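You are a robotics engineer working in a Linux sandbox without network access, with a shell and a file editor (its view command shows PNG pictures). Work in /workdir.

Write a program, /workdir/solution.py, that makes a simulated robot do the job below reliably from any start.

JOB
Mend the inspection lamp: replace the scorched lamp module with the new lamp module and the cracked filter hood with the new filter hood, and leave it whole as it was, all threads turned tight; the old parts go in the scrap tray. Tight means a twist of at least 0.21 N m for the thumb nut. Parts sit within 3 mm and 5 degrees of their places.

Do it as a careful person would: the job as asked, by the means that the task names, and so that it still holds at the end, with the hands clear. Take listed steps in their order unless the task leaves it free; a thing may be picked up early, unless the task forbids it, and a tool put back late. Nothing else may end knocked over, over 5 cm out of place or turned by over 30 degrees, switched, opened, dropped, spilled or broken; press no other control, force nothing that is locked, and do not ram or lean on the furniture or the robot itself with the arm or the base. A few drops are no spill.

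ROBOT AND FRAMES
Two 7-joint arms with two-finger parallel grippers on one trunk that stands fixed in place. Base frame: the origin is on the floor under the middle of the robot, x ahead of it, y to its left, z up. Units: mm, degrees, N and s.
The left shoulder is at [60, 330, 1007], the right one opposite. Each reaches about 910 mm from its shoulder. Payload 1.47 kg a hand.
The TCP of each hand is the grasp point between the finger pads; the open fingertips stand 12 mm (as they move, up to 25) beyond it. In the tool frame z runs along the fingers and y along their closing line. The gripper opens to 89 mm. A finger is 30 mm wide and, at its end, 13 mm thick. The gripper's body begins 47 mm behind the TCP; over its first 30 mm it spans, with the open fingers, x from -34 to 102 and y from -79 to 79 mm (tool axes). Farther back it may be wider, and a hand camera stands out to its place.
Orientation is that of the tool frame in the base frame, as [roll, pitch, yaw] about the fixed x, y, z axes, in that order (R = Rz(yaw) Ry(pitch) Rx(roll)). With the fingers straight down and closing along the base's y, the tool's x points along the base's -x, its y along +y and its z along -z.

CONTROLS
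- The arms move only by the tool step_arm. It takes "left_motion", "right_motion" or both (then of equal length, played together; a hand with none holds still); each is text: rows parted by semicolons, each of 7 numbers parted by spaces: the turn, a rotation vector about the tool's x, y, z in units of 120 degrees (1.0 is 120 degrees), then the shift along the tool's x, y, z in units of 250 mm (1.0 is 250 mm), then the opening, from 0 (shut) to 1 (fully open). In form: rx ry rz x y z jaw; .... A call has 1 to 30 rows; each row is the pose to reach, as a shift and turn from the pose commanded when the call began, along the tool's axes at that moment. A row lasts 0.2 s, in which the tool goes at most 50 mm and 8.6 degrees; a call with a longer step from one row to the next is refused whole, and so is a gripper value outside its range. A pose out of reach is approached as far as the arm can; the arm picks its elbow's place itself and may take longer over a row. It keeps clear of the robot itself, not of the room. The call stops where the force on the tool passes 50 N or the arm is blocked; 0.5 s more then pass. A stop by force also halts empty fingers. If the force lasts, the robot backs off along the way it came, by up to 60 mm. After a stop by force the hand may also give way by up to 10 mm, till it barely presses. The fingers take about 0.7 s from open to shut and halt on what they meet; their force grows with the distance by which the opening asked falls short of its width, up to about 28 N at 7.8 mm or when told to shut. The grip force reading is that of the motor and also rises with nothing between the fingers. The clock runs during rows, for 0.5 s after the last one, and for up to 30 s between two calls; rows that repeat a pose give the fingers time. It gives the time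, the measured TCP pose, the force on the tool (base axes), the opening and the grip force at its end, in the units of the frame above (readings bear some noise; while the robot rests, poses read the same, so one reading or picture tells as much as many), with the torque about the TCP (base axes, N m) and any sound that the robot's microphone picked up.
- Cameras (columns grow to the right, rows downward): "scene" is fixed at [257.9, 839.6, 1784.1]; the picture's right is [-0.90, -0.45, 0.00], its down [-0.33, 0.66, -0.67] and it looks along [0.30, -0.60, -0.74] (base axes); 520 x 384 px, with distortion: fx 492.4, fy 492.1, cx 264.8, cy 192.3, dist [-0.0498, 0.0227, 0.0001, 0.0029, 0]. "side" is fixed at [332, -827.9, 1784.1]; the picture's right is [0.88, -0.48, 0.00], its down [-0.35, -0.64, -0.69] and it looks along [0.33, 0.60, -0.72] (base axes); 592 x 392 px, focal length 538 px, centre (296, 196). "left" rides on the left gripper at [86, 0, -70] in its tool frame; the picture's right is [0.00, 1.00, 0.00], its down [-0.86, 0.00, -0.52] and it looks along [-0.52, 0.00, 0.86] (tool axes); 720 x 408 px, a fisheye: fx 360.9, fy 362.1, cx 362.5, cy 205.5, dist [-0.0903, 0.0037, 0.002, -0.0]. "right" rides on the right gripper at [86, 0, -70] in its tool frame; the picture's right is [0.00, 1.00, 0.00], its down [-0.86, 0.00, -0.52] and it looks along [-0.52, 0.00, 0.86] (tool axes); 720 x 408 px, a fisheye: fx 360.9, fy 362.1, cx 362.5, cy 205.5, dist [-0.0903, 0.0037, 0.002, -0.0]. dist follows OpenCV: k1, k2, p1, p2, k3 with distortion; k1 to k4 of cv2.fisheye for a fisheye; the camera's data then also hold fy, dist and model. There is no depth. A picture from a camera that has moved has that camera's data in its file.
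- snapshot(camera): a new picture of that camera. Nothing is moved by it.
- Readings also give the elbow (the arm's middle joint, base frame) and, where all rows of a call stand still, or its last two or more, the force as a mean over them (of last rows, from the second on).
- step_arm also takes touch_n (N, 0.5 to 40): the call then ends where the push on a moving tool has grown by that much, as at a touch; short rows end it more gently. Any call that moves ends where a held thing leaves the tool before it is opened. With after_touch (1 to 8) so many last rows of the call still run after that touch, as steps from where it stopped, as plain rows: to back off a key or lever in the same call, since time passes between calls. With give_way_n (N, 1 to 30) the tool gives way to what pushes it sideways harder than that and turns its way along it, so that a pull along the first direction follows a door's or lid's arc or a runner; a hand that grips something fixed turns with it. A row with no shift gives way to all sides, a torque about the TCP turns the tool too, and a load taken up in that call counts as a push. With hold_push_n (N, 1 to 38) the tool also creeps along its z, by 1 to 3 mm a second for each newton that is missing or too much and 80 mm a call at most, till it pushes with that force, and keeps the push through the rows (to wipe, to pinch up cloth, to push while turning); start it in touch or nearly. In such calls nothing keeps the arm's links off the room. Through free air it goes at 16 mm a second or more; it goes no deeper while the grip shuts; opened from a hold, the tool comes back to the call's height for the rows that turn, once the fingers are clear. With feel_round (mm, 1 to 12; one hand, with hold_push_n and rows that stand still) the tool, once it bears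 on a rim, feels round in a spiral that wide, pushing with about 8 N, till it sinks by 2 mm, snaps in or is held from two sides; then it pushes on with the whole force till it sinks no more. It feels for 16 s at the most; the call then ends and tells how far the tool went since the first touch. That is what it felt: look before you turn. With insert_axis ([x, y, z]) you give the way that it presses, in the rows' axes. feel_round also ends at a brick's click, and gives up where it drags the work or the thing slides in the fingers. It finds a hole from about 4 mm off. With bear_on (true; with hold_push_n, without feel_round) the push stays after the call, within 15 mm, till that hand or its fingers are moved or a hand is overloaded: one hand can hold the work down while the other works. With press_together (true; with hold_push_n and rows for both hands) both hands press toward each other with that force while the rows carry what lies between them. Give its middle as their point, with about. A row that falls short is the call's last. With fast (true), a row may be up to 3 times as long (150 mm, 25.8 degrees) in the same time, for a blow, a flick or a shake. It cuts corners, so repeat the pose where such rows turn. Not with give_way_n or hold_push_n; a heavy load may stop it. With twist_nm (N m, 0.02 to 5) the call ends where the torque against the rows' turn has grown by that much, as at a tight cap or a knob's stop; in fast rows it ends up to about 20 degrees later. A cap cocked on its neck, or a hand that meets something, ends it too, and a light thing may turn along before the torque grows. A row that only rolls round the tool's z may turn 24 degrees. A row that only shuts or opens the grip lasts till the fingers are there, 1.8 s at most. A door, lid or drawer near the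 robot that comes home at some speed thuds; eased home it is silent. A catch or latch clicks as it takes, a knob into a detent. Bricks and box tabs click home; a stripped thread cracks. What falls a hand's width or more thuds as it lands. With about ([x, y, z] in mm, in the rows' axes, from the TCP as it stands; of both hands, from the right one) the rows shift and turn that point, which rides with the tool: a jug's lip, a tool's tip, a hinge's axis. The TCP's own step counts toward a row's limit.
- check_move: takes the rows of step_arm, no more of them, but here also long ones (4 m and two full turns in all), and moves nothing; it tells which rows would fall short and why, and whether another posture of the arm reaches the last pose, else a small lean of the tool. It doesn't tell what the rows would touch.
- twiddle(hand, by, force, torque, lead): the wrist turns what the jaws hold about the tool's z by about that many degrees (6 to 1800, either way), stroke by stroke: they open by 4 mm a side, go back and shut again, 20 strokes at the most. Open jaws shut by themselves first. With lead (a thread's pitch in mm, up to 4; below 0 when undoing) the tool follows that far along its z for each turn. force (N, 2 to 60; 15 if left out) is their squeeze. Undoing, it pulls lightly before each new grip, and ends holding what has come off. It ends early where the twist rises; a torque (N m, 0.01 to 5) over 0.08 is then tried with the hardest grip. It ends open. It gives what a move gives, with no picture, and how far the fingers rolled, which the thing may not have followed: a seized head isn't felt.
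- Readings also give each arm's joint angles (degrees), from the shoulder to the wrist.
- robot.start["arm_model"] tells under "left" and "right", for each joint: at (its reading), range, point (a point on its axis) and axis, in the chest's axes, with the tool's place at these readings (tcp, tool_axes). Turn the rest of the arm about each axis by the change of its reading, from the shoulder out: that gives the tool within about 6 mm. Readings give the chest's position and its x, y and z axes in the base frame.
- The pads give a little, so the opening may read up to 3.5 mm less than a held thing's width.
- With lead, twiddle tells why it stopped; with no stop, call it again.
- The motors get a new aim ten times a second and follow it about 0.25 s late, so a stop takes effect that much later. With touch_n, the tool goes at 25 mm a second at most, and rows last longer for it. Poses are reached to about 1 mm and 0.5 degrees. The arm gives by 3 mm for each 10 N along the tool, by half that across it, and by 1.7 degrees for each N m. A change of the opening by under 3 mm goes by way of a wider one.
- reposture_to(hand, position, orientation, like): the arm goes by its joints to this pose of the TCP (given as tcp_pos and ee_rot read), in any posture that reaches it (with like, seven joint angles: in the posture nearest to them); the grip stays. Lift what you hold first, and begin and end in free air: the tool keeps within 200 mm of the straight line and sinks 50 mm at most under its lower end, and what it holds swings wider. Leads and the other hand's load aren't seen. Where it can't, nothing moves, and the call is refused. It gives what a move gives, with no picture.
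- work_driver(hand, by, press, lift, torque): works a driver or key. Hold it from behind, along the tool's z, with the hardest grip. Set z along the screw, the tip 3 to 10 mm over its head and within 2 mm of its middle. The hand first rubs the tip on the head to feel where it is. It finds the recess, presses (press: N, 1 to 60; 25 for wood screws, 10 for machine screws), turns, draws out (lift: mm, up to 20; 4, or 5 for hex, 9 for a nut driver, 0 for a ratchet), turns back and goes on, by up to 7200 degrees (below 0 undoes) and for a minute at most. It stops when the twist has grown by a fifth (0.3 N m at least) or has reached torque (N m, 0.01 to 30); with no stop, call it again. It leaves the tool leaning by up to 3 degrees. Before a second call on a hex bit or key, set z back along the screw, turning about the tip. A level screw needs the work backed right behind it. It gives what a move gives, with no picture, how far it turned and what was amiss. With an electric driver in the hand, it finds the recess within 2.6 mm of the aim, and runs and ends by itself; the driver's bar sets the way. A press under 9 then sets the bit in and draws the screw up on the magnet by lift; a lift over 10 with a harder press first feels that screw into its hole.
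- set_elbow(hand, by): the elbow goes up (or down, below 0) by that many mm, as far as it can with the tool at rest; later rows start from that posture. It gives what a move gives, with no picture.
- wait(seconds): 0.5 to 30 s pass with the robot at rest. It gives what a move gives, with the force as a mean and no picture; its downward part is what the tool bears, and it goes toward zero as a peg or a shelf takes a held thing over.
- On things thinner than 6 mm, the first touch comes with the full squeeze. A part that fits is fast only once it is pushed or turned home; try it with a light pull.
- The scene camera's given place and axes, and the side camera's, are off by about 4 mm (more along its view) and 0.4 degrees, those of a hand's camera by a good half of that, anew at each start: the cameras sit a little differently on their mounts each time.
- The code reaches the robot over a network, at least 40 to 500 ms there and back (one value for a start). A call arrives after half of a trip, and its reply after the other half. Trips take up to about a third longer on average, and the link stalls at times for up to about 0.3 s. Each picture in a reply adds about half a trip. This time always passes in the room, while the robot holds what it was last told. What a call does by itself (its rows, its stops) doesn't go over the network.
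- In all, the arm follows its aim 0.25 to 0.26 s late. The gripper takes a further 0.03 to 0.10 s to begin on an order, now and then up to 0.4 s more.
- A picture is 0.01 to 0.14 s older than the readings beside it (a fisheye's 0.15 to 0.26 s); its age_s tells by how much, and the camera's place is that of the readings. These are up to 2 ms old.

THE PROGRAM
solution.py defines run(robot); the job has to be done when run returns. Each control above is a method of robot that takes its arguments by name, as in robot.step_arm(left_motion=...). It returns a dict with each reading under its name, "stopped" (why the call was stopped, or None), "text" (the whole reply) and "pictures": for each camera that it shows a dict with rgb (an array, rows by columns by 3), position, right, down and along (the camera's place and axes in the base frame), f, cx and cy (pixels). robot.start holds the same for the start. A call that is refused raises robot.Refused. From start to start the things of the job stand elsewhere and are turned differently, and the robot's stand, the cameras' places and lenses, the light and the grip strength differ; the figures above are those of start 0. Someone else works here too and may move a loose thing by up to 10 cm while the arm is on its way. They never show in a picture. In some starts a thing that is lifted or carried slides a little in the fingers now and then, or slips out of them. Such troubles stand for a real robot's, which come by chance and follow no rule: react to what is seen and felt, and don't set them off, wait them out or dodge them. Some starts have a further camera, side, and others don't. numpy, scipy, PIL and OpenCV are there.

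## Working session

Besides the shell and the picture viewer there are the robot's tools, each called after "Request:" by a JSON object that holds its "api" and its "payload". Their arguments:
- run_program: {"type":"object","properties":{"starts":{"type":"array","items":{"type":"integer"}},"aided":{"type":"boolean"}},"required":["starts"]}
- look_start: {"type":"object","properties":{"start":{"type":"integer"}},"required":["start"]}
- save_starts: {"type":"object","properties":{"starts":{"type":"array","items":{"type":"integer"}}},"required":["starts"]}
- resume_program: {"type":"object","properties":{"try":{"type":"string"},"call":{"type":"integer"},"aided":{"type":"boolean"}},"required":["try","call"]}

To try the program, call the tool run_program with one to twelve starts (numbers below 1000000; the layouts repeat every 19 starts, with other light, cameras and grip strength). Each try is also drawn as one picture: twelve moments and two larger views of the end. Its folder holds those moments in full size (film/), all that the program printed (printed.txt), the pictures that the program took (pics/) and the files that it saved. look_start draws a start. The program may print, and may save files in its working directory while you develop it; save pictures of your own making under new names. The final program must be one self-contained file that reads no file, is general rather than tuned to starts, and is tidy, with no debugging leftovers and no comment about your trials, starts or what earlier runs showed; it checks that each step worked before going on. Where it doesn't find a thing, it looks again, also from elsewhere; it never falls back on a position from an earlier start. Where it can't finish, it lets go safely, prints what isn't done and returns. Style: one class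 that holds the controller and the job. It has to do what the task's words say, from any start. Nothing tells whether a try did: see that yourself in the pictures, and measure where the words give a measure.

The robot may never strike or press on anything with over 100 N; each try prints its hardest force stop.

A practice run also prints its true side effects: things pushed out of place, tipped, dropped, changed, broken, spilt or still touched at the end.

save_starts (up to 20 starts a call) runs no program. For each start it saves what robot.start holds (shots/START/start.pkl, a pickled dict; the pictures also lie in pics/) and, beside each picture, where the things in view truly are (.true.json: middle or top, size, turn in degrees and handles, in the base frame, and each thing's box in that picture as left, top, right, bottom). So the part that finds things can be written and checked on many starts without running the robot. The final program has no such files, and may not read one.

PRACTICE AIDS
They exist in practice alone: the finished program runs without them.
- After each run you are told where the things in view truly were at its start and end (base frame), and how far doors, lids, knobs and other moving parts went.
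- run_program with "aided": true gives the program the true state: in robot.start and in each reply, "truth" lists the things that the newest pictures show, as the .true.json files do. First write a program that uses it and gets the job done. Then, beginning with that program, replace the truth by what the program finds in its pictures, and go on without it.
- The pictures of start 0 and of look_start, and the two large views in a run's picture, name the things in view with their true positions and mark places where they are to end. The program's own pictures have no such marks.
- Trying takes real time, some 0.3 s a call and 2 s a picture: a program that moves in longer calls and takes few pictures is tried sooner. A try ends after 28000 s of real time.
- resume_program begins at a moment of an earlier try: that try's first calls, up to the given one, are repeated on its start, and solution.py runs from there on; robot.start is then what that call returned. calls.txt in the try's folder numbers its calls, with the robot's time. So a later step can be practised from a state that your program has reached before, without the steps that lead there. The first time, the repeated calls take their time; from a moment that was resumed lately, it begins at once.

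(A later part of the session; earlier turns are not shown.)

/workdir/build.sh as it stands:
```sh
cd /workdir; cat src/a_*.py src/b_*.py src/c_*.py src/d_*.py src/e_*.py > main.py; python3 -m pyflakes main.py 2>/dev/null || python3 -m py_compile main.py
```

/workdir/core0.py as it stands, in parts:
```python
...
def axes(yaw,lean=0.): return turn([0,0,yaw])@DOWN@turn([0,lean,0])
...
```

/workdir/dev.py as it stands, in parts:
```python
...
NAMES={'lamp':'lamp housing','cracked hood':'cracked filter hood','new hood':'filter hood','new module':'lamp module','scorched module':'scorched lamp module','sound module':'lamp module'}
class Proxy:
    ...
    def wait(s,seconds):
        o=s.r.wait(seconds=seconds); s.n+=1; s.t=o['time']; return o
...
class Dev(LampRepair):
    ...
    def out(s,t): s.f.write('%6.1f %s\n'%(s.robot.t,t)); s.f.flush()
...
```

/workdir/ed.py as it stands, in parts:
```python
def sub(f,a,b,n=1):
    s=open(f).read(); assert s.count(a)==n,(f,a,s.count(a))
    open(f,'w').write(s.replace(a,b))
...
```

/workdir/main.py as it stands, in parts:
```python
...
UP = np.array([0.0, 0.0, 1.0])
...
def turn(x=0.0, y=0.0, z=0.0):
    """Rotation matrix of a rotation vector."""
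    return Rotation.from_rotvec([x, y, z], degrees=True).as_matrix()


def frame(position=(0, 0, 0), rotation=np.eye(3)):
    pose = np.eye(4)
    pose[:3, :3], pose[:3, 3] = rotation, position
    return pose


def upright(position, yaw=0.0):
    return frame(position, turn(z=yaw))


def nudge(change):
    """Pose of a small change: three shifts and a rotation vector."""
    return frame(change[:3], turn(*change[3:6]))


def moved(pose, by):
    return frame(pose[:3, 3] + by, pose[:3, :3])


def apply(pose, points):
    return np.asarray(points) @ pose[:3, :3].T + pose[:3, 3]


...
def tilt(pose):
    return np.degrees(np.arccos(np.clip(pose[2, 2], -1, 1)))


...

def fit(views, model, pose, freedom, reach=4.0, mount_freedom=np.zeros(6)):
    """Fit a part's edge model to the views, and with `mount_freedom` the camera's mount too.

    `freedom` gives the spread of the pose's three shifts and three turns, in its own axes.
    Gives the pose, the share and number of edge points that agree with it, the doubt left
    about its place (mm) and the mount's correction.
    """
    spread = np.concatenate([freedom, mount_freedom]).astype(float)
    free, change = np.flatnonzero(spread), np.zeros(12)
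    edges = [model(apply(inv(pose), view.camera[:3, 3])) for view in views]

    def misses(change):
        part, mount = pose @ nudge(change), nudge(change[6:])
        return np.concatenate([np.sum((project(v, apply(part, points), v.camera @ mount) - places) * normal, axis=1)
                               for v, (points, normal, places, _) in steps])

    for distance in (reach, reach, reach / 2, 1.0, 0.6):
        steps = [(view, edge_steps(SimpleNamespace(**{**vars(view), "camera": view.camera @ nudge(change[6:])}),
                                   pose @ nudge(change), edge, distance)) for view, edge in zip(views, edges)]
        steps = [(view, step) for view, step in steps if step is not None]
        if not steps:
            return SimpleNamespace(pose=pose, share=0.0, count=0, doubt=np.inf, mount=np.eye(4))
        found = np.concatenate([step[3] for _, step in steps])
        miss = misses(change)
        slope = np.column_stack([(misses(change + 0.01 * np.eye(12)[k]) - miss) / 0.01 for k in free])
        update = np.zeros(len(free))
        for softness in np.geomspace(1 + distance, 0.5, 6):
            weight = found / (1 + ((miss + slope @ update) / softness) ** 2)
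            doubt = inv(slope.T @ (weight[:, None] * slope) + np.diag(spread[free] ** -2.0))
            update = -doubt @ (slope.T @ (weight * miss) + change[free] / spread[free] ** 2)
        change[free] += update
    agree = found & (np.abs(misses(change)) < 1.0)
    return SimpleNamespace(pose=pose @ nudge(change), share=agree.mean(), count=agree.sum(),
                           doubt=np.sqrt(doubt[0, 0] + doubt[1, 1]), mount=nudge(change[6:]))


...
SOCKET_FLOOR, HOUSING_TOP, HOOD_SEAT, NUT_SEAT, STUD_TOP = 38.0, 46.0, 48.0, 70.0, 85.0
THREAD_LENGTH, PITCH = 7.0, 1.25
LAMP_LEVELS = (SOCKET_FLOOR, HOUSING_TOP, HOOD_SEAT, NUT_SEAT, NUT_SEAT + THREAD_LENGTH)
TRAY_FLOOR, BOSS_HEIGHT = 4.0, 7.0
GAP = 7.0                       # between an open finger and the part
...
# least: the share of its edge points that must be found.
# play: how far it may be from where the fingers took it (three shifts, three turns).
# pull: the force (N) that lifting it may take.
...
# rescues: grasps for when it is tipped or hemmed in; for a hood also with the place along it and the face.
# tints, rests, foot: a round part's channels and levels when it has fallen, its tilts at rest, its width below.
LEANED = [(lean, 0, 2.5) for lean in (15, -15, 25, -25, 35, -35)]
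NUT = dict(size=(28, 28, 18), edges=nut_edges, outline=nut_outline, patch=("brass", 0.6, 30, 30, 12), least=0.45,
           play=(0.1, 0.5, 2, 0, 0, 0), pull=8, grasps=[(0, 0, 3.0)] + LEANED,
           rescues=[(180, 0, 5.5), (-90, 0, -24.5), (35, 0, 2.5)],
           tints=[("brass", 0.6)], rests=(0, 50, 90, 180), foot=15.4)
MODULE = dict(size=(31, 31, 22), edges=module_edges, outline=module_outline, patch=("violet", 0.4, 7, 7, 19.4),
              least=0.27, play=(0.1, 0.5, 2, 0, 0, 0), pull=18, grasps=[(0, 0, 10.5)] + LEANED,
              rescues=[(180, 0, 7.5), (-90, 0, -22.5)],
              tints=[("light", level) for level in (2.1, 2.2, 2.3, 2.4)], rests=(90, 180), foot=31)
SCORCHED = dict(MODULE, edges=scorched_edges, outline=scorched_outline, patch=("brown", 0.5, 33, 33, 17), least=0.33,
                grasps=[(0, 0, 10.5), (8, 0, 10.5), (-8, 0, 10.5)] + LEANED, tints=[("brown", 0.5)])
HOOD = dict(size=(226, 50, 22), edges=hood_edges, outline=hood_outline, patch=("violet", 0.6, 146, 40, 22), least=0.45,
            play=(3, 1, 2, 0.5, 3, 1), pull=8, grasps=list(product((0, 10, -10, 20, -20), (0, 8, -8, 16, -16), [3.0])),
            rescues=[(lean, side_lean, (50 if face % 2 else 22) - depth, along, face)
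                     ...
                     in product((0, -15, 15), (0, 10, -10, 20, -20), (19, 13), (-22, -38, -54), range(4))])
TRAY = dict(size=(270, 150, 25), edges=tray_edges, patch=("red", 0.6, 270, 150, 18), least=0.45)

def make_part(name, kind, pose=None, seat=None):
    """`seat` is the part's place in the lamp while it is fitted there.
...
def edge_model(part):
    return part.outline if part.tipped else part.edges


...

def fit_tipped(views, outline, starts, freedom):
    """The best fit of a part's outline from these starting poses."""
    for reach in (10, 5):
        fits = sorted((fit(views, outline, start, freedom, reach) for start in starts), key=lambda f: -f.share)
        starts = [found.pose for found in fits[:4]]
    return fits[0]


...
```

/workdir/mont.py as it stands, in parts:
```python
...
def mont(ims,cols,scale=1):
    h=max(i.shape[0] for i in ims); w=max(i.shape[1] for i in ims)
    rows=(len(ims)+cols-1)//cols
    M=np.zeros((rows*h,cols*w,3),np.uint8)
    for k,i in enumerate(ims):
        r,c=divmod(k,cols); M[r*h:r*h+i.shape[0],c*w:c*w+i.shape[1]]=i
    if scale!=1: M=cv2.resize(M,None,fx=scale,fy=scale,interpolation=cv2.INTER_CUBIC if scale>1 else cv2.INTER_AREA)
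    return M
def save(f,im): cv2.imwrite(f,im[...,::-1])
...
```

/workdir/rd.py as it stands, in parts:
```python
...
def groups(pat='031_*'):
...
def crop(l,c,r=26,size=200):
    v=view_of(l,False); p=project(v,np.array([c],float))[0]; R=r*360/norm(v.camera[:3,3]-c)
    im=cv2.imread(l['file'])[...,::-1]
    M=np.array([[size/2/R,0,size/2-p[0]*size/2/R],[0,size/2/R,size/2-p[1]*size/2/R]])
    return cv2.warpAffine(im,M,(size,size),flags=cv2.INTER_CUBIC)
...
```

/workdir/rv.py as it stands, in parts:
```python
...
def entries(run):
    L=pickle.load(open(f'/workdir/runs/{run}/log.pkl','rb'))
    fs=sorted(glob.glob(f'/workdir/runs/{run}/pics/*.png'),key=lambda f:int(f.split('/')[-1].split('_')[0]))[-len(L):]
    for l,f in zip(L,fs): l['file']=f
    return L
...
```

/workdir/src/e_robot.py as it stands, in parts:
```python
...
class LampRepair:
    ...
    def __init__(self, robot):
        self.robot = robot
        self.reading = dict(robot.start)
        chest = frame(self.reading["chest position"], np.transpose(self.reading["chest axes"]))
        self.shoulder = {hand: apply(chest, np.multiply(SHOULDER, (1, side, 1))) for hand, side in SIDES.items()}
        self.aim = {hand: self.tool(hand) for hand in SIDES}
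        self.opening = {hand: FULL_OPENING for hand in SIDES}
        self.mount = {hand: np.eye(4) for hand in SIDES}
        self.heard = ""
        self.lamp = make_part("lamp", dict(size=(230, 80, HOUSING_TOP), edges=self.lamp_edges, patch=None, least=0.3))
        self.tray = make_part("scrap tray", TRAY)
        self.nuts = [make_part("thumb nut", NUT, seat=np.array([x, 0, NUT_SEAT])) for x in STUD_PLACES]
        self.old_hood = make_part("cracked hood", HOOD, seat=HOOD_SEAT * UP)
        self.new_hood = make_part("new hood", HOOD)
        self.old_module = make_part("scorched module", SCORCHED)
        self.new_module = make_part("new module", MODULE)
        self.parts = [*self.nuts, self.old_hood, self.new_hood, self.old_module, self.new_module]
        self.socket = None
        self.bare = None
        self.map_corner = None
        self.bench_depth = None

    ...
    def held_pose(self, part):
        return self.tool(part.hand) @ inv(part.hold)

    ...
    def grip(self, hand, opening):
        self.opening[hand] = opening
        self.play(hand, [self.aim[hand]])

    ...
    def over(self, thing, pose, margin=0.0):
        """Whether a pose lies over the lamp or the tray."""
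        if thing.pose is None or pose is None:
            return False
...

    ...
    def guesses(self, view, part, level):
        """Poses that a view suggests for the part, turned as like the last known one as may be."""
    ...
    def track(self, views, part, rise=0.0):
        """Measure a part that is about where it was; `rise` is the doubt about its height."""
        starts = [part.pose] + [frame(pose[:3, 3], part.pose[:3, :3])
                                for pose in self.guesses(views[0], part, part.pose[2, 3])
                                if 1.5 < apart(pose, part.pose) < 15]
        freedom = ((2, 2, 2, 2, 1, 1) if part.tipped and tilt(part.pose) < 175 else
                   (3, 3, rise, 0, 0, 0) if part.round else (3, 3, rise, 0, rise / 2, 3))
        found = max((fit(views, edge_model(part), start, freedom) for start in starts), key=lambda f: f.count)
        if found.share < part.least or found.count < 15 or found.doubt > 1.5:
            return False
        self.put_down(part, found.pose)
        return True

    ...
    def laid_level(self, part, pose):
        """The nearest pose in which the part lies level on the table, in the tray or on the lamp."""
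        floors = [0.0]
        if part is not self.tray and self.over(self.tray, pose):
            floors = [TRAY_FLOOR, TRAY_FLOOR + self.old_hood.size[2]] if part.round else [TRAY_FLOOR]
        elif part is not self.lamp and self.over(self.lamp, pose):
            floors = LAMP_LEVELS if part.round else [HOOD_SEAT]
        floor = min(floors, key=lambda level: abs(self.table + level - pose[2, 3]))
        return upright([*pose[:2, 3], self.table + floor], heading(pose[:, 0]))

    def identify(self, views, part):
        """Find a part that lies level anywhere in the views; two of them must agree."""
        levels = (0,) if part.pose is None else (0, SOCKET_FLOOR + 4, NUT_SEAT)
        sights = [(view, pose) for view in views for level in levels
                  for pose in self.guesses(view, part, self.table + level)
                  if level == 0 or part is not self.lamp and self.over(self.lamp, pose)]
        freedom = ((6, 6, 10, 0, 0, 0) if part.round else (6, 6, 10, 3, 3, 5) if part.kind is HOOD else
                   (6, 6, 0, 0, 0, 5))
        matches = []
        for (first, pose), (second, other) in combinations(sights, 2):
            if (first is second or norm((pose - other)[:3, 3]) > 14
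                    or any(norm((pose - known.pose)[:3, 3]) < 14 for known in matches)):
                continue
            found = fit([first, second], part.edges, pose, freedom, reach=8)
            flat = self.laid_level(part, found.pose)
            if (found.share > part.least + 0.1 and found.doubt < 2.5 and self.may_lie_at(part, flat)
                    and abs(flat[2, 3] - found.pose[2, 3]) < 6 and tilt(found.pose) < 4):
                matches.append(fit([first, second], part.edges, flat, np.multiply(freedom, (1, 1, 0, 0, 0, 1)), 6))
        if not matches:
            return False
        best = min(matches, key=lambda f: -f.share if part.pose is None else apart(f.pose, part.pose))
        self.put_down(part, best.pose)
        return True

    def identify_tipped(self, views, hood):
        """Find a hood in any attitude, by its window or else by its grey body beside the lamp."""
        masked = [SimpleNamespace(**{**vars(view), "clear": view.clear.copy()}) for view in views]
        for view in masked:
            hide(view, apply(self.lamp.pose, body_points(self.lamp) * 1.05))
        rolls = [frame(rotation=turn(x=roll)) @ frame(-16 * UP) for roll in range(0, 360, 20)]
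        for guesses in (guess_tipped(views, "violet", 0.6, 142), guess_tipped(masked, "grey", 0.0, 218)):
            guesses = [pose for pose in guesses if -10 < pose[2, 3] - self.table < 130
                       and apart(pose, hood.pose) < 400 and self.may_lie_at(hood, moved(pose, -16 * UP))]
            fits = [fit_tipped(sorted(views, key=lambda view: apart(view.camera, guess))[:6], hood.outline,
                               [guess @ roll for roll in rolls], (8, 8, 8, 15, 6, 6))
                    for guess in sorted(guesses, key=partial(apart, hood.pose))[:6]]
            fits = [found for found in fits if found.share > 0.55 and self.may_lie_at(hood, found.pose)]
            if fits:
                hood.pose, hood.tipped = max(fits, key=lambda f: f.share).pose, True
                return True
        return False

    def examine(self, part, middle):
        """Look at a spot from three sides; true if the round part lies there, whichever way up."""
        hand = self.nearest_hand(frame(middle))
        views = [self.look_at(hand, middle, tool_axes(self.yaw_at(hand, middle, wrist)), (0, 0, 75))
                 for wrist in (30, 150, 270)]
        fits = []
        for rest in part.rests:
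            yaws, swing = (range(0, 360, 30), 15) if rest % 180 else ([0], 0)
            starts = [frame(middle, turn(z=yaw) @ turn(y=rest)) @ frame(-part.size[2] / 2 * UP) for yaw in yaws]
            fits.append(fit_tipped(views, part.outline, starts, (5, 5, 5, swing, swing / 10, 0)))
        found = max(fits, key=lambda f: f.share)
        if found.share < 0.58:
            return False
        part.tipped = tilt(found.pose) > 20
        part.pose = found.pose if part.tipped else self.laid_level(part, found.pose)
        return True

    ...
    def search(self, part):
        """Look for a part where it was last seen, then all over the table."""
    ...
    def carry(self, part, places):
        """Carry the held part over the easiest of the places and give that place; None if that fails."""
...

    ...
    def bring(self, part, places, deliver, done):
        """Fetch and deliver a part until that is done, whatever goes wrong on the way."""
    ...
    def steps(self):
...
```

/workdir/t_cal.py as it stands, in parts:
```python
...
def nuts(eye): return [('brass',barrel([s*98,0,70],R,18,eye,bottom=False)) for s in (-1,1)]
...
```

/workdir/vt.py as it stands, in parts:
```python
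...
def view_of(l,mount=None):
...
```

View /workdir/v/t.png

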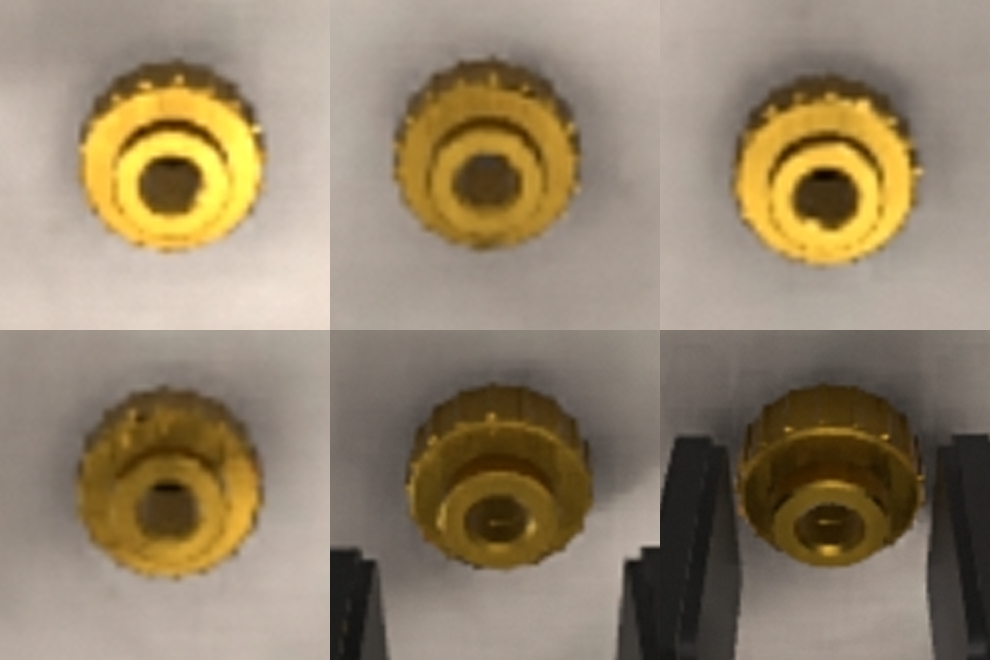

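```bash
cd /workdir && f(){ awk -v a=$2 -v b=$3 '$1>a && $1<b' runs/032_start$1/trace.txt | grep -v 'track True lamp' | sed 's/ q=.*//' | cut -c1-${4:-165}; }; grep -n DROP runs/032_start3/trace.txt runs/032_start16/trace.txt runs/032_start2/trace.txt; f 2 505 570
```

```text
runs/032_start3/trace.txt:250: 424.6 DROP
runs/032_start3/trace.txt:493: 789.8 DROP
runs/032_start3/trace.txt:584: 934.0 DROP
runs/032_start3/trace.txt:674:1080.0 DROP
runs/032_start3/trace.txt:720:1151.8 DROP
runs/032_start3/trace.txt:892:1442.5 DROP
runs/032_start3/trace.txt:1216:1963.3 DROP
runs/032_start3/trace.txt:1246:2008.9 DROP
runs/032_start16/trace.txt:250: 413.2 DROP
runs/032_start16/trace.txt:603: 930.1 DROP
runs/032_start16/trace.txt:630: 962.4 DROP
runs/032_start16/trace.txt:657: 994.9 DROP
runs/032_start16/trace.txt:716:1098.9 DROP
runs/032_start16/trace.txt:999:1522.1 DROP
runs/032_start16/trace.txt:1040:1566.8 DROP
runs/032_start2/trace.txt:248: 468.4 DROP
runs/032_start2/trace.txt:313: 593.6 DROP
runs/032_start2/trace.txt:643:1203.3 DROP
 507.1    . 263 l n=19  z=888.7 w=28.9 F=[ 0.7 -0.5  0.3] Mz=0.00  
 508.4 <track True thumb nut at [375.1 -77.5 753.2] err [ 0.1 -0.5 -1.8] tilt 90/90 39 87] [0.32 83] [0.32 84] [0.88 63] [0.29 20]
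 513.2    . 266 l n=9 {'touch_n': 5} z=801.6 w=28.9 F=[-0.1  0.1 -0.4] Mz=0.02  
 514.6 <track True thumb nut at [374.3 -76.3 752.2] err [-0.7  0.7 -2.8] tilt 90/90 32 84] [0.88 63] [0.29 20] [0.87 55] [0.79 48]
 518.2    . 269 l n=11 {'touch_n': 5} z=771.0 w=28.9 F=[-0.1  1.3 -0.8] Mz=0.03  
 519.5 <track True thumb nut at [371.5 -76.7 751.9] err [-1.5  1.3 -2.1] tilt 90/90 87 55] [0.79 48] [0.64 32] [0.21 12] [0.86 24]
 521.3    . 272 l n=2  z=771.6 w=28.9 F=[ 0.9  0.  -0.3] Mz=0.00  
 522.5    . 273 l n=1  z=771.5 w=23.2 F=[ 0.5  0.7 -0.5] Mz=0.01  
 523.7    . 274 l n=1  z=771.5 w=29.5 F=[ 0.1  0.7 -1.2] Mz=-0.01  
 523.7 >search thumb nut
 525.7    . 275 l n=6  z=888.9 w=29.5 F=[ 0.2 -0.1  0.8] Mz=-0.03  
 530.3    . 276 l n=19  z=1059.1 w=29.5 F=[-0.4  0.3  0.7] Mz=-0.01  
 533.3    . 277 r n=11  z=1070.6 w=88.6 F=[0.2 0.3 0.1] Mz=0.02  
 536.8    . 280 r n=4  z=1067.1 w=88.6 F=[ 0.9 -0.3  0.4] Mz=0.02  
 538.1 <identify True thumb nut at [457.2  21.  748.5] err [-0.8 -1.  -0.5] tilt 0/0 6 24] [0.50 401] [0.71 89] [0.71 89] [0.36 45]
 538.1 >examine thumb nut
 542.8    . 283 r n=15  z=1060.0 w=88.6 F=[ 0.3  1.1 -0.1] Mz=0.01  
 546.8    . 284 l n=16  z=888.1 w=29.5 F=[ 0.8 -0.5 -0.8] Mz=0.02  
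 552.7    . 287 l n=16  z=889.9 w=29.5 F=[-0.5 -0.1 -0.1] Mz=-0.01  
 558.6    . 290 l n=16  z=890.1 w=29.5 F=[-0.2  0.2  0.5] Mz=-0.01  
 559.9 <examine True thumb nut at [457.9  21.1 748.5] err [-0.1 -0.9 -0.5] tilt 0/0 
 559.9 <search None thumb nut at [457.9  21.1 748.5] err [-0.1 -0.9 -0.5] tilt 0/0 
 559.9 <close_on False thumb nut at [457.9  21.1 748.5] err [-0.1 -0.9 -0.5] tilt 0/0 
 559.9 <set_upright None thumb nut at [457.9  21.1 748.5] err [-0.1 -0.9 -0.5] tilt 0/0 
 559.9 <fetch False thumb nut at [457.9  21.1 748.5] err [-0.1 -0.9 -0.5] tilt 0/0 
 559.9 >fetch thumb nut
 559.9  plan ('left', 45, array([ 8.1,  0. , 31.7]), array([-25.,   0.])) 0.1s
 559.9 >close_on thumb nut
 567.7    . 293 l n=24  z=889.0 w=42.3 F=[0.2 0.8 0.1] Mz=0.01  
 569.0 <track True thumb nut at [457.9  21.6 748.5] err [-0.1 -0.4 -0.5] tilt 0/0 19] [0.50 113] [0.56 146] [0.58 152] [0.82 56]
```

```bash
cd /workdir && cat > t.py <<'E'
from rd import *
L=entries('032_start2')
ks=[k for k,l in enumerate(L) if 'close_on' in l['tag'] and 'set_upright' in l['tag']][:3]
ims=[]
for k in ks:
    l=L[k]; t=[t for t in l['truth'] if t['name']=='thumb nut' and t['tilt']>20][0]
    print({a:b for a,b in t.items() if a in('centre','tilt','yaw','size','turn')}, l['tool'][:3,3], l['tool'][:3,:3].round(2).tolist(), l['parts'][0][1][:3,3], l['parts'][0][1][:3,2].round(2).tolist())
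    ims.append(crop(l,np.array(t['centre']),r=40,size=330))
save('v/t.png',mont(ims,3))
E
python t.py; f(){ awk -v a=$2 -v b=$3 '$1>a && $1<b' runs/032_start$1/trace.txt | grep -v 'track True lamp' | sed 's/ q=.*//' | cut -c1-${4:-165}; }; f 3 1080 1128 | grep -v ' \. '; f 16 994 1076 | grep -v ' \. '; f 2 1203 1400 | grep -v ' \. ' | head -50
```

```text
{'centre': [375.0, -77.0, 755.0], 'size': [28.0, 28.0, 18.0], 'yaw': 29.0, 'tilt': 90} [380.4 -92.6 888.9] [[0.49, -0.87, 0.01], [-0.87, -0.49, -0.01], [0.01, -0.0, -1.0]] [379.3 -85.8 755.3] [-0.49, 0.87, -0.01]
{'centre': [375.0, -77.0, 755.0], 'size': [28.0, 28.0, 18.0], 'yaw': 29.0, 'tilt': 90} [384.4 -93.1 801.9] [[0.49, -0.87, 0.0], [-0.87, -0.49, -0.0], [0.01, 0.0, -1.0]] [379.5 -85.3 753.3] [-0.49, 0.87, -0.0]
{'centre': [373.0, -78.0, 754.0], 'size': [28.0, 28.0, 18.0], 'yaw': 28.0, 'tilt': 90} [383.7 -93.3 771.2] [[0.49, -0.87, 0.0], [-0.87, -0.49, 0.01], [-0.01, -0.01, -1.0]] [378.8 -84.1 752.2] [-0.49, 0.87, 0.01]
1082.6 >search new module
1089.0 <identify False new module at [570.8  91.8 864.9] err [40.8 24.8 75.9] tilt 0/1 96] [0.63 183] [0.63 184] [0.57 166] [0.61 179]
1089.0 >identify_fallen new module
1089.0 <identify_fallen False new module at [570.8  91.8 864.9] err [40.8 24.8 75.9] tilt 0/1 
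1096.8 <identify False new module at [570.8  91.8 864.9] err [40.8 24.8 75.9] tilt 0/1 66] [0.61 179] [0.63 537] [0.63 186] [0.68 199]
1096.8 >identify_fallen new module
1096.8 >examine new module
1111.2 <examine False new module at [570.8  91.8 864.9] err [40.8 24.8 75.9] tilt 0/1 
1111.2 <identify_fallen False new module at [570.8  91.8 864.9] err [40.8 24.8 75.9] tilt 0/1 
1127.0 <identify True new module at [513.7  62.1 820.6] err [-16.3  -4.9  31.6] tilt 0/0 49] [0.50 147] [0.53 156] [0.49 143] [0.50 147]
1127.0 <search None new module at [513.7  62.1 820.6] err [-16.3  -4.9  31.6] tilt 0/0 
1127.0 >fetch thumb nut
1127.0  plan ('left', 15, array([ 0. ,  0. , 28.2]), array([0., 0.])) 0.0s
1127.0 >close_on thumb nut
 994.9 DROP
 997.5 >search new module
1003.4 <identify False new module at [484.1 -45.4 866.5] err [-44.9  37.6  77.5] tilt 0/0 96] [0.51 150] [0.43 127] [0.49 143] [0.45 131]
1003.4 >identify_fallen new module
1003.4 <identify_fallen False new module at [484.1 -45.4 866.5] err [-44.9  37.6  77.5] tilt 0/0 
1010.4 <identify False new module at [484.1 -45.4 866.5] err [-44.9  37.6  77.5] tilt 0/0 59] [0.54 460] [0.54 460] [0.50 145] [0.50 145]
1010.4 >identify_fallen new module
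1010.4 <identify_fallen False new module at [484.1 -45.4 866.5] err [-44.9  37.6  77.5] tilt 0/0 
1018.9 <identify False new module at [484.1 -45.4 866.5] err [-44.9  37.6  77.5] tilt 0/0 08] [0.45 132] [0.51 148] [0.46 133] [0.50 147]
1018.9 >identify_fallen new module
1018.9 >examine new module
1033.7 <examine False new module at [484.1 -45.4 866.5] err [-44.9  37.6  77.5] tilt 0/0 
1033.7 >examine new module
1051.7 <examine False new module at [484.1 -45.4 866.5] err [-44.9  37.6  77.5] tilt 0/0 
1051.7 <identify_fallen False new module at [484.1 -45.4 866.5] err [-44.9  37.6  77.5] tilt 0/0 
1075.0 <identify True new module at [512.4 -87.5 820.4] err [-16.6  -4.5  31.4] tilt 0/0 08] [0.40 118] [0.39 113] [0.43 126] [0.45 130]
1075.0 <search None new module at [512.4 -87.5 820.4] err [-16.6  -4.5  31.4] tilt 0/0 
1075.0 >fetch thumb nut
1075.0  plan ('left', 15, array([ 0. ,  0. , 28.2]), array([0., 0.])) 0.0s
1075.0 >close_on thumb nut
1203.3 DROP
1206.1 >search new module
1220.5 <identify False new module at [520.5 -98.8 866.4] err [ 40.5 -15.8  77.4] tilt 0/0 79] [0.64 187] [0.60 175] [0.61 177] [0.54 158]
1220.5 >identify_fallen new module
1220.5 >examine new module
1237.7 <examine False new module at [520.5 -98.8 866.4] err [ 40.5 -15.8  77.4] tilt 0/0 
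1237.7 <identify_fallen False new module at [520.5 -98.8 866.4] err [ 40.5 -15.8  77.4] tilt 0/0 
1253.3 <identify False new module at [520.5 -98.8 866.4] err [ 40.5 -15.8  77.4] tilt 0/0  85] [0.52 85] [0.63 538] [0.64 188] [0.58 170]
1253.3 >identify_fallen new module
1253.3 >examine new module
1270.0 <examine True new module at [ 679.  -252.5  757.6] err [-2.  -0.5  1.6] tilt 90/98 
1270.0 <identify_fallen True new module at [ 679.  -252.5  757.6] err [-2.  -0.5  1.6] tilt 90/98 
1270.0 <search None new module at [ 679.  -252.5  757.6] err [-2.  -0.5  1.6] tilt 90/98 
1270.0 >fetch new module
1270.0 >set_upright new module
1270.0  plan ('right', 165, array([-19. ,   0. ,  -7.5]), array([90.,  0.])) 0.0s
1270.0 >close_on new module
1279.7 <track True new module at [ 678.5 -251.9  759.2] err [-2.5  0.1  3.2] tilt 90/98  115] [0.58 115] [0.32 52] [0.31 50] [0.54 35]
1285.5 <track True new module at [ 679.2 -252.7  757.6] err [-1.8 -0.7  1.6] tilt 90/98 8 115] [0.32 52] [0.31 50] [0.54 35] [0.50 33]
1290.4 <track True new module at [ 680.4 -252.3  758.1] err [-0.6 -0.3  2.1] tilt 90/98 32 52] [0.31 50] [0.54 35] [0.50 33] [0.48 26]
1293.4 <close_on True new module at [ 680.4 -252.3  758.1] err [-0.6 -0.3  2.1] tilt 90/98 
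1293.4 >lift new module
1299.4 <sits_well True new module at [ 683.9 -254.   861.9] err [ 3.9 -2.  -4.1] tilt 90/98 hold [-12.5  -0.   25.2] 39 21] [0.37 20] [0.36 24] [0.31 20] [0.28 18]
1299.4 <lift True new module at [ 683.9 -254.   861.9] err [ 3.9 -2.  -4.1] tilt 90/98 hold [-12.5  -0.   25.2] 
1299.4 >hand_over new module
1327.2 <hand_over None new module at [439.8   8.6 975.1] err [-40.2  91.6 186.1] tilt 0/45 hold [-0.2 -0.  36.3] 
1327.2 >table_places new module
1327.2 <table_places  new module at [439.8   8.6 975.1] err [-40.2  91.6 186.1] tilt 0/45 hold [-0.2 -0.  36.3] 
1327.2 >lay_on_table new module
1347.2 <sits_well True new module at [ 377.9 -254.8  862.2] err [-4.1 -0.8  3.2] tilt 8/0 hold [-0.2 -0.2 37.9] 37 55] [0.36 53] [0.35 52] [0.16 24] [0.13 19]
1349.2 >lower new module
1355.9 <sits_well True new module at [ 380.4 -256.9  764. ] err [-3.6 -0.9  3. ] tilt 8/0 hold [-0.2 -0.3 38.2] 41 60] [0.41 60] [0.25 37] [0.19 28] [0.14 20]
1359.9 <lower 5.405972416903182 new module at [ 378.4 -255.8  755.9] err [-5.6  0.2 -5.1] tilt 8/0 hold [-0.2 -0.3 38.2] 
1364.7 <sits_well True new module at [ 377.8 -195.8  862.2] err [-4.2 -0.8  3.2] tilt 9/1 hold [-0.2 -0.3 37.7] 46 68] [0.44 65] [0.18 27] [0.14 20] [0.17 25]
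1366.7 >lower new module
1373.4 <sits_well True new module at [ 378.1 -194.8  765.3] err [-3.9 -0.8  3.3] tilt 9/1 hold [-0.2 -0.6 37.8] 44 65] [0.43 63] [0.20 29] [0.19 28] [0.10 15]
1377.5 <lower 5.897201080788932 new module at [ 380.1 -197.   756.4] err [-1.9 -3.  -5.6] tilt 9/0 hold [-0.2 -0.6 37.8] 
1382.3 <sits_well True new module at [ 379.1 -135.2  860. ] err [-3.9 -0.2  3. ] tilt 8/0 hold [-0.2 -0.4 38.4] 39 57] [0.37 55] [0.37 55] [0.19 28] [0.12 18]
1384.3 >lower new module
1390.8 <sits_well True new module at [ 379.  -137.1  765.5] err [-4.  -1.1  3.5] tilt 8/0 hold [-0.2 -0.5 38.2] 40 59] [0.41 60] [0.22 32] [0.21 31] [0.14 20]
1394.5 <lower 5.442535306149239 new module at [ 379.1 -135.8  755.9] err [-3.9  0.2 -6.1] tilt 8/0 hold [-0.2 -0.5 38.2] 
1394.5 <lay_on_table None new module at [ 379.1 -135.8  755.9] err [-3.9  0.2 -6.1] tilt 8/0 hold [-0.2 -0.5 38.2] 
1394.5 <set_upright None new module at [ 379.1 -135.8  755.9] err [-3.9  0.2 -6.1] tilt 8/0 hold [-0.2 -0.5 38.2] 
1394.5 <fetch False new module at [ 379.1 -135.8  755.9] err [-3.9  0.2 -6.1] tilt 8/0 hold [-0.2 -0.5 38.2] 
1394.5 >table_places new module
1394.5 <table_places  new module at [ 379.1 -135.8  755.9] err [-3.9  0.2 -6.1] tilt 8/0 hold [-0.2 -0.5 38.2] 
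1394.5 >lay_on_table new module
1399.3 <sits_well True new module at [ 378.8 -134.9  863. ] err [-3.2 -0.9  3. ] tilt 8/0 hold [-0.2 -0.4 37.9] 38 56] [0.42 62] [0.16 23] [0.18 27] [0.14 20]
```

View /workdir/v/t.png

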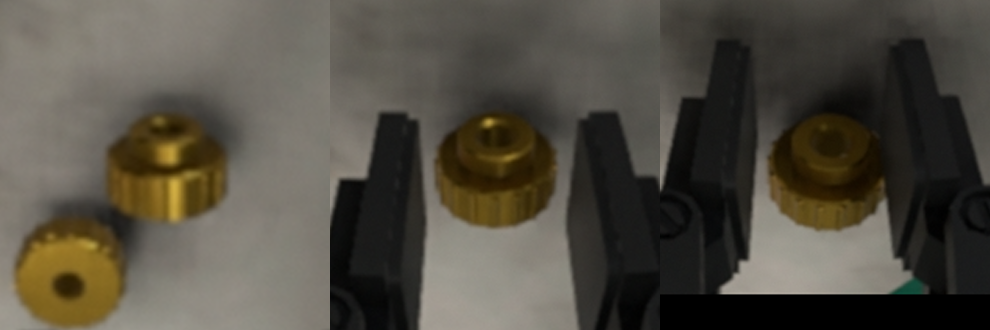

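```bash
cd /workdir && cat ed.py && cat > e1.py <<'E'
from ed import *
sub(C,'def fit(views, model, pose, freedom, reach=4.0, mount_freedom=np.zeros(6)):','def fit(views, model, pose, freedom, reach=4.0, mount_freedom=np.zeros(6), level=False):')
sub(C,"""    `freedom` gives the spread of the pose's three shifts and three turns, in its own axes.
    Gives the pose, the share and number of edge points that agree with it, the doubt left
    about its place (mm) and the mount's correction.
""","""    `freedom` gives the spread of the pose's three shifts and three turns, in its own axes or,
    with `level`, in those of the base. Gives the pose, the share and number of edge points that
    agree with it, the doubt left about its place (mm) and the mount's correction.
""")
sub(C,"""
    def misses(change):
        part, mount = pose @ nudge(change), nudge(change[6:])
""","""    axes = frame(rotation=pose[:3, :3].T if level else np.eye(3))

    def placed(change):
        return pose @ axes @ nudge(change) @ axes.T

    def misses(change):
        part, mount = placed(change), nudge(change[6:])
""")
sub(C,"pose @ nudge(change), edge, distance))","placed(change), edge, distance))")
sub(C,"return SimpleNamespace(pose=pose @ nudge(change), share","return SimpleNamespace(pose=placed(change), share")
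sub(D,'''def fit_tipped(views, outline, starts, freedom):
    """The best fit of a part's outline from these starting poses."""
    for reach in (10, 5):
        fits = sorted((fit(views, outline, start, freedom, reach) for start in starts), key=lambda f: -f.share)
''','''def fit_tipped(views, part, starts, freedom):
    """The best fit of a part's outline from these starting poses."""
    for reach in (10, 5):
        fits = sorted((fit(views, part.outline, start, freedom, reach, level=part.round) for start in starts),
                      key=lambda f: -f.share)
''')
sub(D,"LAMP_LEVELS = (SOCKET_FLOOR, HOUSING_TOP, HOOD_SEAT, NUT_SEAT, NUT_SEAT + THREAD_LENGTH)\n","")
sub(D,"# play: how far","# levels: the heights at which it may lie on the lamp.\n# play: how far")
sub(D,"""           play=(0.1, 0.5, 2, 0, 0, 0), pull=8, grasps=[(0, 0, 3.0)] + LEANED,
           rescues=[(180, 0, 5.5), (-90, 0, -24.5), (35, 0, 2.5)],
           tints=[("brass", 0.6)], rests=(0, 50, 90, 180), foot=15.4)""",
"""           levels=(HOUSING_TOP, NUT_SEAT, NUT_SEAT + THREAD_LENGTH), play=(0.1, 0.5, 2, 0, 0, 0), pull=8,
           grasps=[(0, 0, 3.0)] + LEANED, rescues=[(180, 0, 5.5), (-90, 0, -24.5), (44, 0, 2.5), (-44, 0, 2.5)] + LEANED,
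           tints=[("brass", 0.6)], rests=(0, 49, 90, 180), foot=18)""")
sub(D,"""              least=0.27, play=(0.1, 0.5, 2, 0, 0, 0), pull=18, grasps=[(0, 0, 10.5)] + LEANED,
              rescues=[(180, 0, 7.5), (-90, 0, -22.5)],
""","""              least=0.27, levels=(SOCKET_FLOOR, HOUSING_TOP, HOOD_SEAT), play=(0.1, 0.5, 2, 0, 0, 0), pull=18,
              grasps=[(0, 0, 10.5)] + LEANED, rescues=[(180, 0, 7.5), (-90, 0, -22.5)],
""")
sub(D,"""            play=(3, 1, 2, 0.5, 3, 1), pull=8, grasps=list(""","""            levels=(HOOD_SEAT,), play=(3, 1, 2, 0.5, 3, 1), pull=8,
            grasps=list(""")
sub(D,'patch=("red", 0.6, 270, 150, 18), least=0.45)','patch=("red", 0.6, 270, 150, 18), least=0.45, levels=())')
sub(E,'''        self.lamp = make_part("lamp", dict(size=(230, 80, HOUSING_TOP), edges=self.lamp_edges, patch=None, least=0.3))''',
'''        self.lamp = make_part("lamp", dict(size=(230, 80, HOUSING_TOP), edges=self.lamp_edges, least=0.3, levels=()))''')
sub(E,'''        freedom = ((2, 2, 2, 2, 1, 1) if part.tipped and tilt(part.pose) < 175 else
                   (3, 3, rise, 0, 0, 0) if part.round else (3, 3, rise, 0, rise / 2, 3))
        found = max((fit(views, edge_model(part), start, freedom) for start in starts), key=lambda f: f.count)
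        if found.share < part.least or''','''        freedom = ((3, 3, rise, 0, 0, 3 * part.tipped) if part.round else
                   (2, 2, 2, 2, 1, 1) if part.tipped and tilt(part.pose) < 175 else (3, 3, rise, 0, rise / 2, 3))
        found = max((fit(views, edge_model(part), start, freedom, level=part.round) for start in starts),
                    key=lambda f: f.count)
        if found.share < part.least - 0.1 * part.tipped or''')
sub(E,'''        elif part is not self.lamp and self.over(self.lamp, pose):
            floors = LAMP_LEVELS if part.round else [HOOD_SEAT]
''','''        elif part.levels and self.over(self.lamp, pose):
            floors = part.levels
''')
sub(E,'''        levels = (0,) if part.pose is None else (0, SOCKET_FLOOR + 4, NUT_SEAT)
        sights = [(view, pose) for view in views for level in levels
                  for pose in self.guesses(view, part, self.table + level)
                  if level == 0 or part is not self.lamp and self.over(self.lamp, pose)]
''','''        levels = (0,) if part.pose is None else (0, *part.levels)
        sights = [(view, pose) for view in views for level in levels
                  for pose in self.guesses(view, part, self.table + level) if level == 0 or self.over(self.lamp, pose)]
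''')
sub(E,"[:6], hood.outline,","[:6], hood,")
sub(E,"fit_tipped(views, part.outline, starts, (5, 5, 5, swing, swing / 10, 0))","fit_tipped(views, part, starts, (5, 5, 5, 0, 0, swing))")
E
python e1.py && bash build.sh && grep -n "patch" src/e_robot.py; cat > t.py <<'E'
from rd import *
import time
G=groups(); 
for run,name,t,D,C in G:
    kind={'thumb nut':NUT,'new module':MODULE,'scorched module':SCORCHED}[name]; part=make_part(name,kind)
    views=[view_of(l) for l in C[:3]]; middle=np.array(t['centre'])+[2,-2,2]; r=[]
    for rest in part.rests:
        yaws, swing = (range(0, 360, 30), 15) if rest % 180 else ([0], 0)
        starts = [frame(middle, turn(z=yaw) @ turn(y=rest)) @ frame(-part.size[2] / 2 * UP) for yaw in yaws]
        r.append(fit_tipped(views, part, starts, (5, 5, 5, 0, 0, swing)))
    b=max(r,key=lambda f:f.share)
    print(run,name,t['tilt'],'->',round(tilt(b.pose)),[round(f.share,2) for f in r],apply(b.pose,part.size[2]/2*UP)-t['centre'])
E
python t.py
```

```text
def sub(f,a,b,n=1):
    s=open(f).read(); assert s.count(a)==n,(f,a,s.count(a))
    open(f,'w').write(s.replace(a,b))
def between(f,a,b,new):
    s=open(f).read(); i=s.index(a); j=s.index(b,i); open(f,'w').write(s[:i]+new+s[j:])
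A,B,C,D,E=['/workdir/src/%s.py'%n for n in 'a_geometry b_pictures c_edges d_parts e_robot'.split()]
331:        """Find a round part in any attitude: examine the nearest small patches of its colour."""
333:        points = [point for tint in part.tints for point in small_patches(views, *tint)]
031_start10 new module 90 -> 90 [np.float64(0.69), np.float64(0.33)] [ 0.4 -0.7  0.1]
031_start10 thumb nut 180 -> 180 [np.float64(0.61), np.float64(0.55), np.float64(0.55), np.float64(0.77)] [0.3 0.3 0.9]
031_start11 thumb nut 180 -> 180 [np.float64(0.65), np.float64(0.62), np.float64(0.55), np.float64(0.76)] [0.5 0.9 1. ]
031_start11 scorched module 180 -> 180 [np.float64(0.32), np.float64(0.93)] [ 0.5  0.1 -0.4]
031_start16 new module 90 -> 90 [np.float64(0.57), np.float64(0.29)] [-0.3  0.2  0.2]
031_start16 thumb nut 90 -> 90 [np.float64(0.31), np.float64(0.44), np.float64(0.74), np.float64(0.32)] [-0.1 -0.  -0.2]
031_start16 thumb nut 180 -> 180 [np.float64(0.62), np.float64(0.61), np.float64(0.55), np.float64(0.74)] [-0.3  0.5  0.4]
031_start16 scorched module 180 -> 180 [np.float64(0.32), np.float64(0.94)] [0.3 1.1 0.3]
031_start2 new module 180 -> 180 [np.float64(0.29), np.float64(0.75)] [ 0.4 -0.9 -0. ]
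031_start2 thumb nut 180 -> 180 [np.float64(0.65), np.float64(0.6), np.float64(0.57), np.float64(0.71)] [-0.1 -0.4  0.9]
031_start2 thumb nut 180 -> 180 [np.float64(0.56), np.float64(0.61), np.float64(0.6), np.float64(0.69)] [-1.  -0.7  1.2]
031_start2 scorched module 180 -> 180 [np.float64(0.33), np.float64(0.86)] [-0.2 -0.8  0.1]
031_start3 new module 180 -> 180 [np.float64(0.29), np.float64(0.69)] [ 0.1 -0.2 -0.1]
031_start3 thumb nut 180 -> 180 [np.float64(0.61), np.float64(0.61), np.float64(0.57), np.float64(0.74)] [-0.5 -0.7  0.5]
031_start3 thumb nut 180 -> 180 [np.float64(0.55), np.float64(0.57), np.float64(0.51), np.float64(0.71)] [0.6 0.6 0.7]
031_start3 scorched module 180 -> 180 [np.float64(0.34), np.float64(0.87)] [-0.2 -0.2 -0.2]
031_start8 new module 180 -> 180 [np.float64(0.31), np.float64(0.75)] [-0.7 -0.8  0. ]
031_start8 scorched module 180 -> 180 [np.float64(0.38), np.float64(0.92)] [-0.1 -0.6  0.4]
```

```bash
cd /workdir && cat > e1.py <<'E'
from ed import *
sub(D,"rests=(0, 49, 90, 180)","rests={0: 9, 49: 12, 90: 14, 180: 9}")
sub(D,"rests=(90, 180)","rests={90: 15.5, 180: 11}")
sub(D,"# tints, rests, foot: a round part's channels and levels when it has fallen, its tilts at rest, its width below.",
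"# tints: the channels and levels in which a round part shows when it has fallen.\n# rests, foot: the tilts at which it may come to rest, with the height of its middle; its width below.")
sub(E,'''        fits = []
        for rest in part.rests:
''','''        fits, centre = [], frame(part.size[2] / 2 * UP)
        for rest, height in part.rests.items():
''')
sub(E,'''turn(y=rest)) @ frame(-part.size[2] / 2 * UP) for yaw in yaws]
            fits.append(fit_tipped(views, part, starts, (5, 5, 5, 0, 0, swing)))
        found = max(fits, key=lambda f: f.share)
        if found.share < 0.58:
            return False
        part.tipped = tilt(found.pose) > 20
        part.pose = found.pose if part.tipped else self.laid_level(part, found.pose)
''','''turn(y=rest)) @ inv(centre) for yaw in yaws]
            found = fit_tipped(views, part, starts, (5, 5, 5, 0, 0, swing))
            below = moved(found.pose @ centre, -height * UP)
            fits.append((found.share - 0.02 * abs((self.laid_level(part, below) - below)[2, 3]), rest, found.pose))
        score, rest, pose = max(fits, key=lambda option: option[0])
        if score < 0.53:
            return False
        part.pose, part.tipped = pose if rest else self.laid_level(part, pose), rest > 0
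''')
E
python e1.py && bash build.sh && cat > drops3.py <<'E'
import sys; sys.path.insert(0,'/workdir')
from dev import *
def truth_of(s,part):
    T=[t for l in s.log[-3:] for t in l['truth'] if t['name']==NAMES.get(part.name,part.name)]
    others=[apply(p.pose,9*UP) for p in s.parts if p is not part and p.round]
    T=[t for t in T if all(norm(o-t['centre'])>12 for o in others)]
    return T and '%s %s'%((np.array(T[-1]['centre'])-s.lamp.pose[:3,3]).round(),T[-1]['tilt'])
def run(robot):
    s=Dev(robot); rng=np.random.default_rng(int(abs(robot.start['pictures']['scene']['rgb'].sum())))
    try:
        for name,f in s.steps()[:2]: f()
        for part,n in ((s.nuts[1],5),(s.new_module,2)):
          for k in range(n):
            state={}; off=[rng.uniform(-60,60),rng.choice([-1,1])*rng.uniform(24,44),rng.uniform(95,125)]
            places=lambda: [upright(apply(s.lamp.pose,off))]
            def deliver():
                if state or s.carry(part,places()) is None: return
                h=part.hand; part.pose=s.held_pose(part); part.hand=None; s.grip(h,60); state['t']=s.robot.t; s.out('DROP')
                s.robot.wait(2)
                try: s.search(part)
                finally: print(part.name,'drop',truth_of(s,part),'seen %.0f'%tilt(part.pose),end=' ')
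            try:
                s.bring(part,places,deliver,lambda: state and part.hand is None and not part.tipped)
                print('-> %s %.0f s'%(truth_of(s,part),s.robot.t-state['t']))
            except RuntimeError as e:
                print(repr(e))
                if any(p.hand for p in s.parts): raise
                part.pose=upright([0,0,0]); break
    except Exception as e:
        print('FAILED',repr(e)); s.out(traceback.format_exc())
    finally: pickle.dump(s.log,open('log.pkl','wb'))
E
cat solution.py
```

```text
import sys
sys.path.insert(0,'/workdir')
from drops3 import run
```

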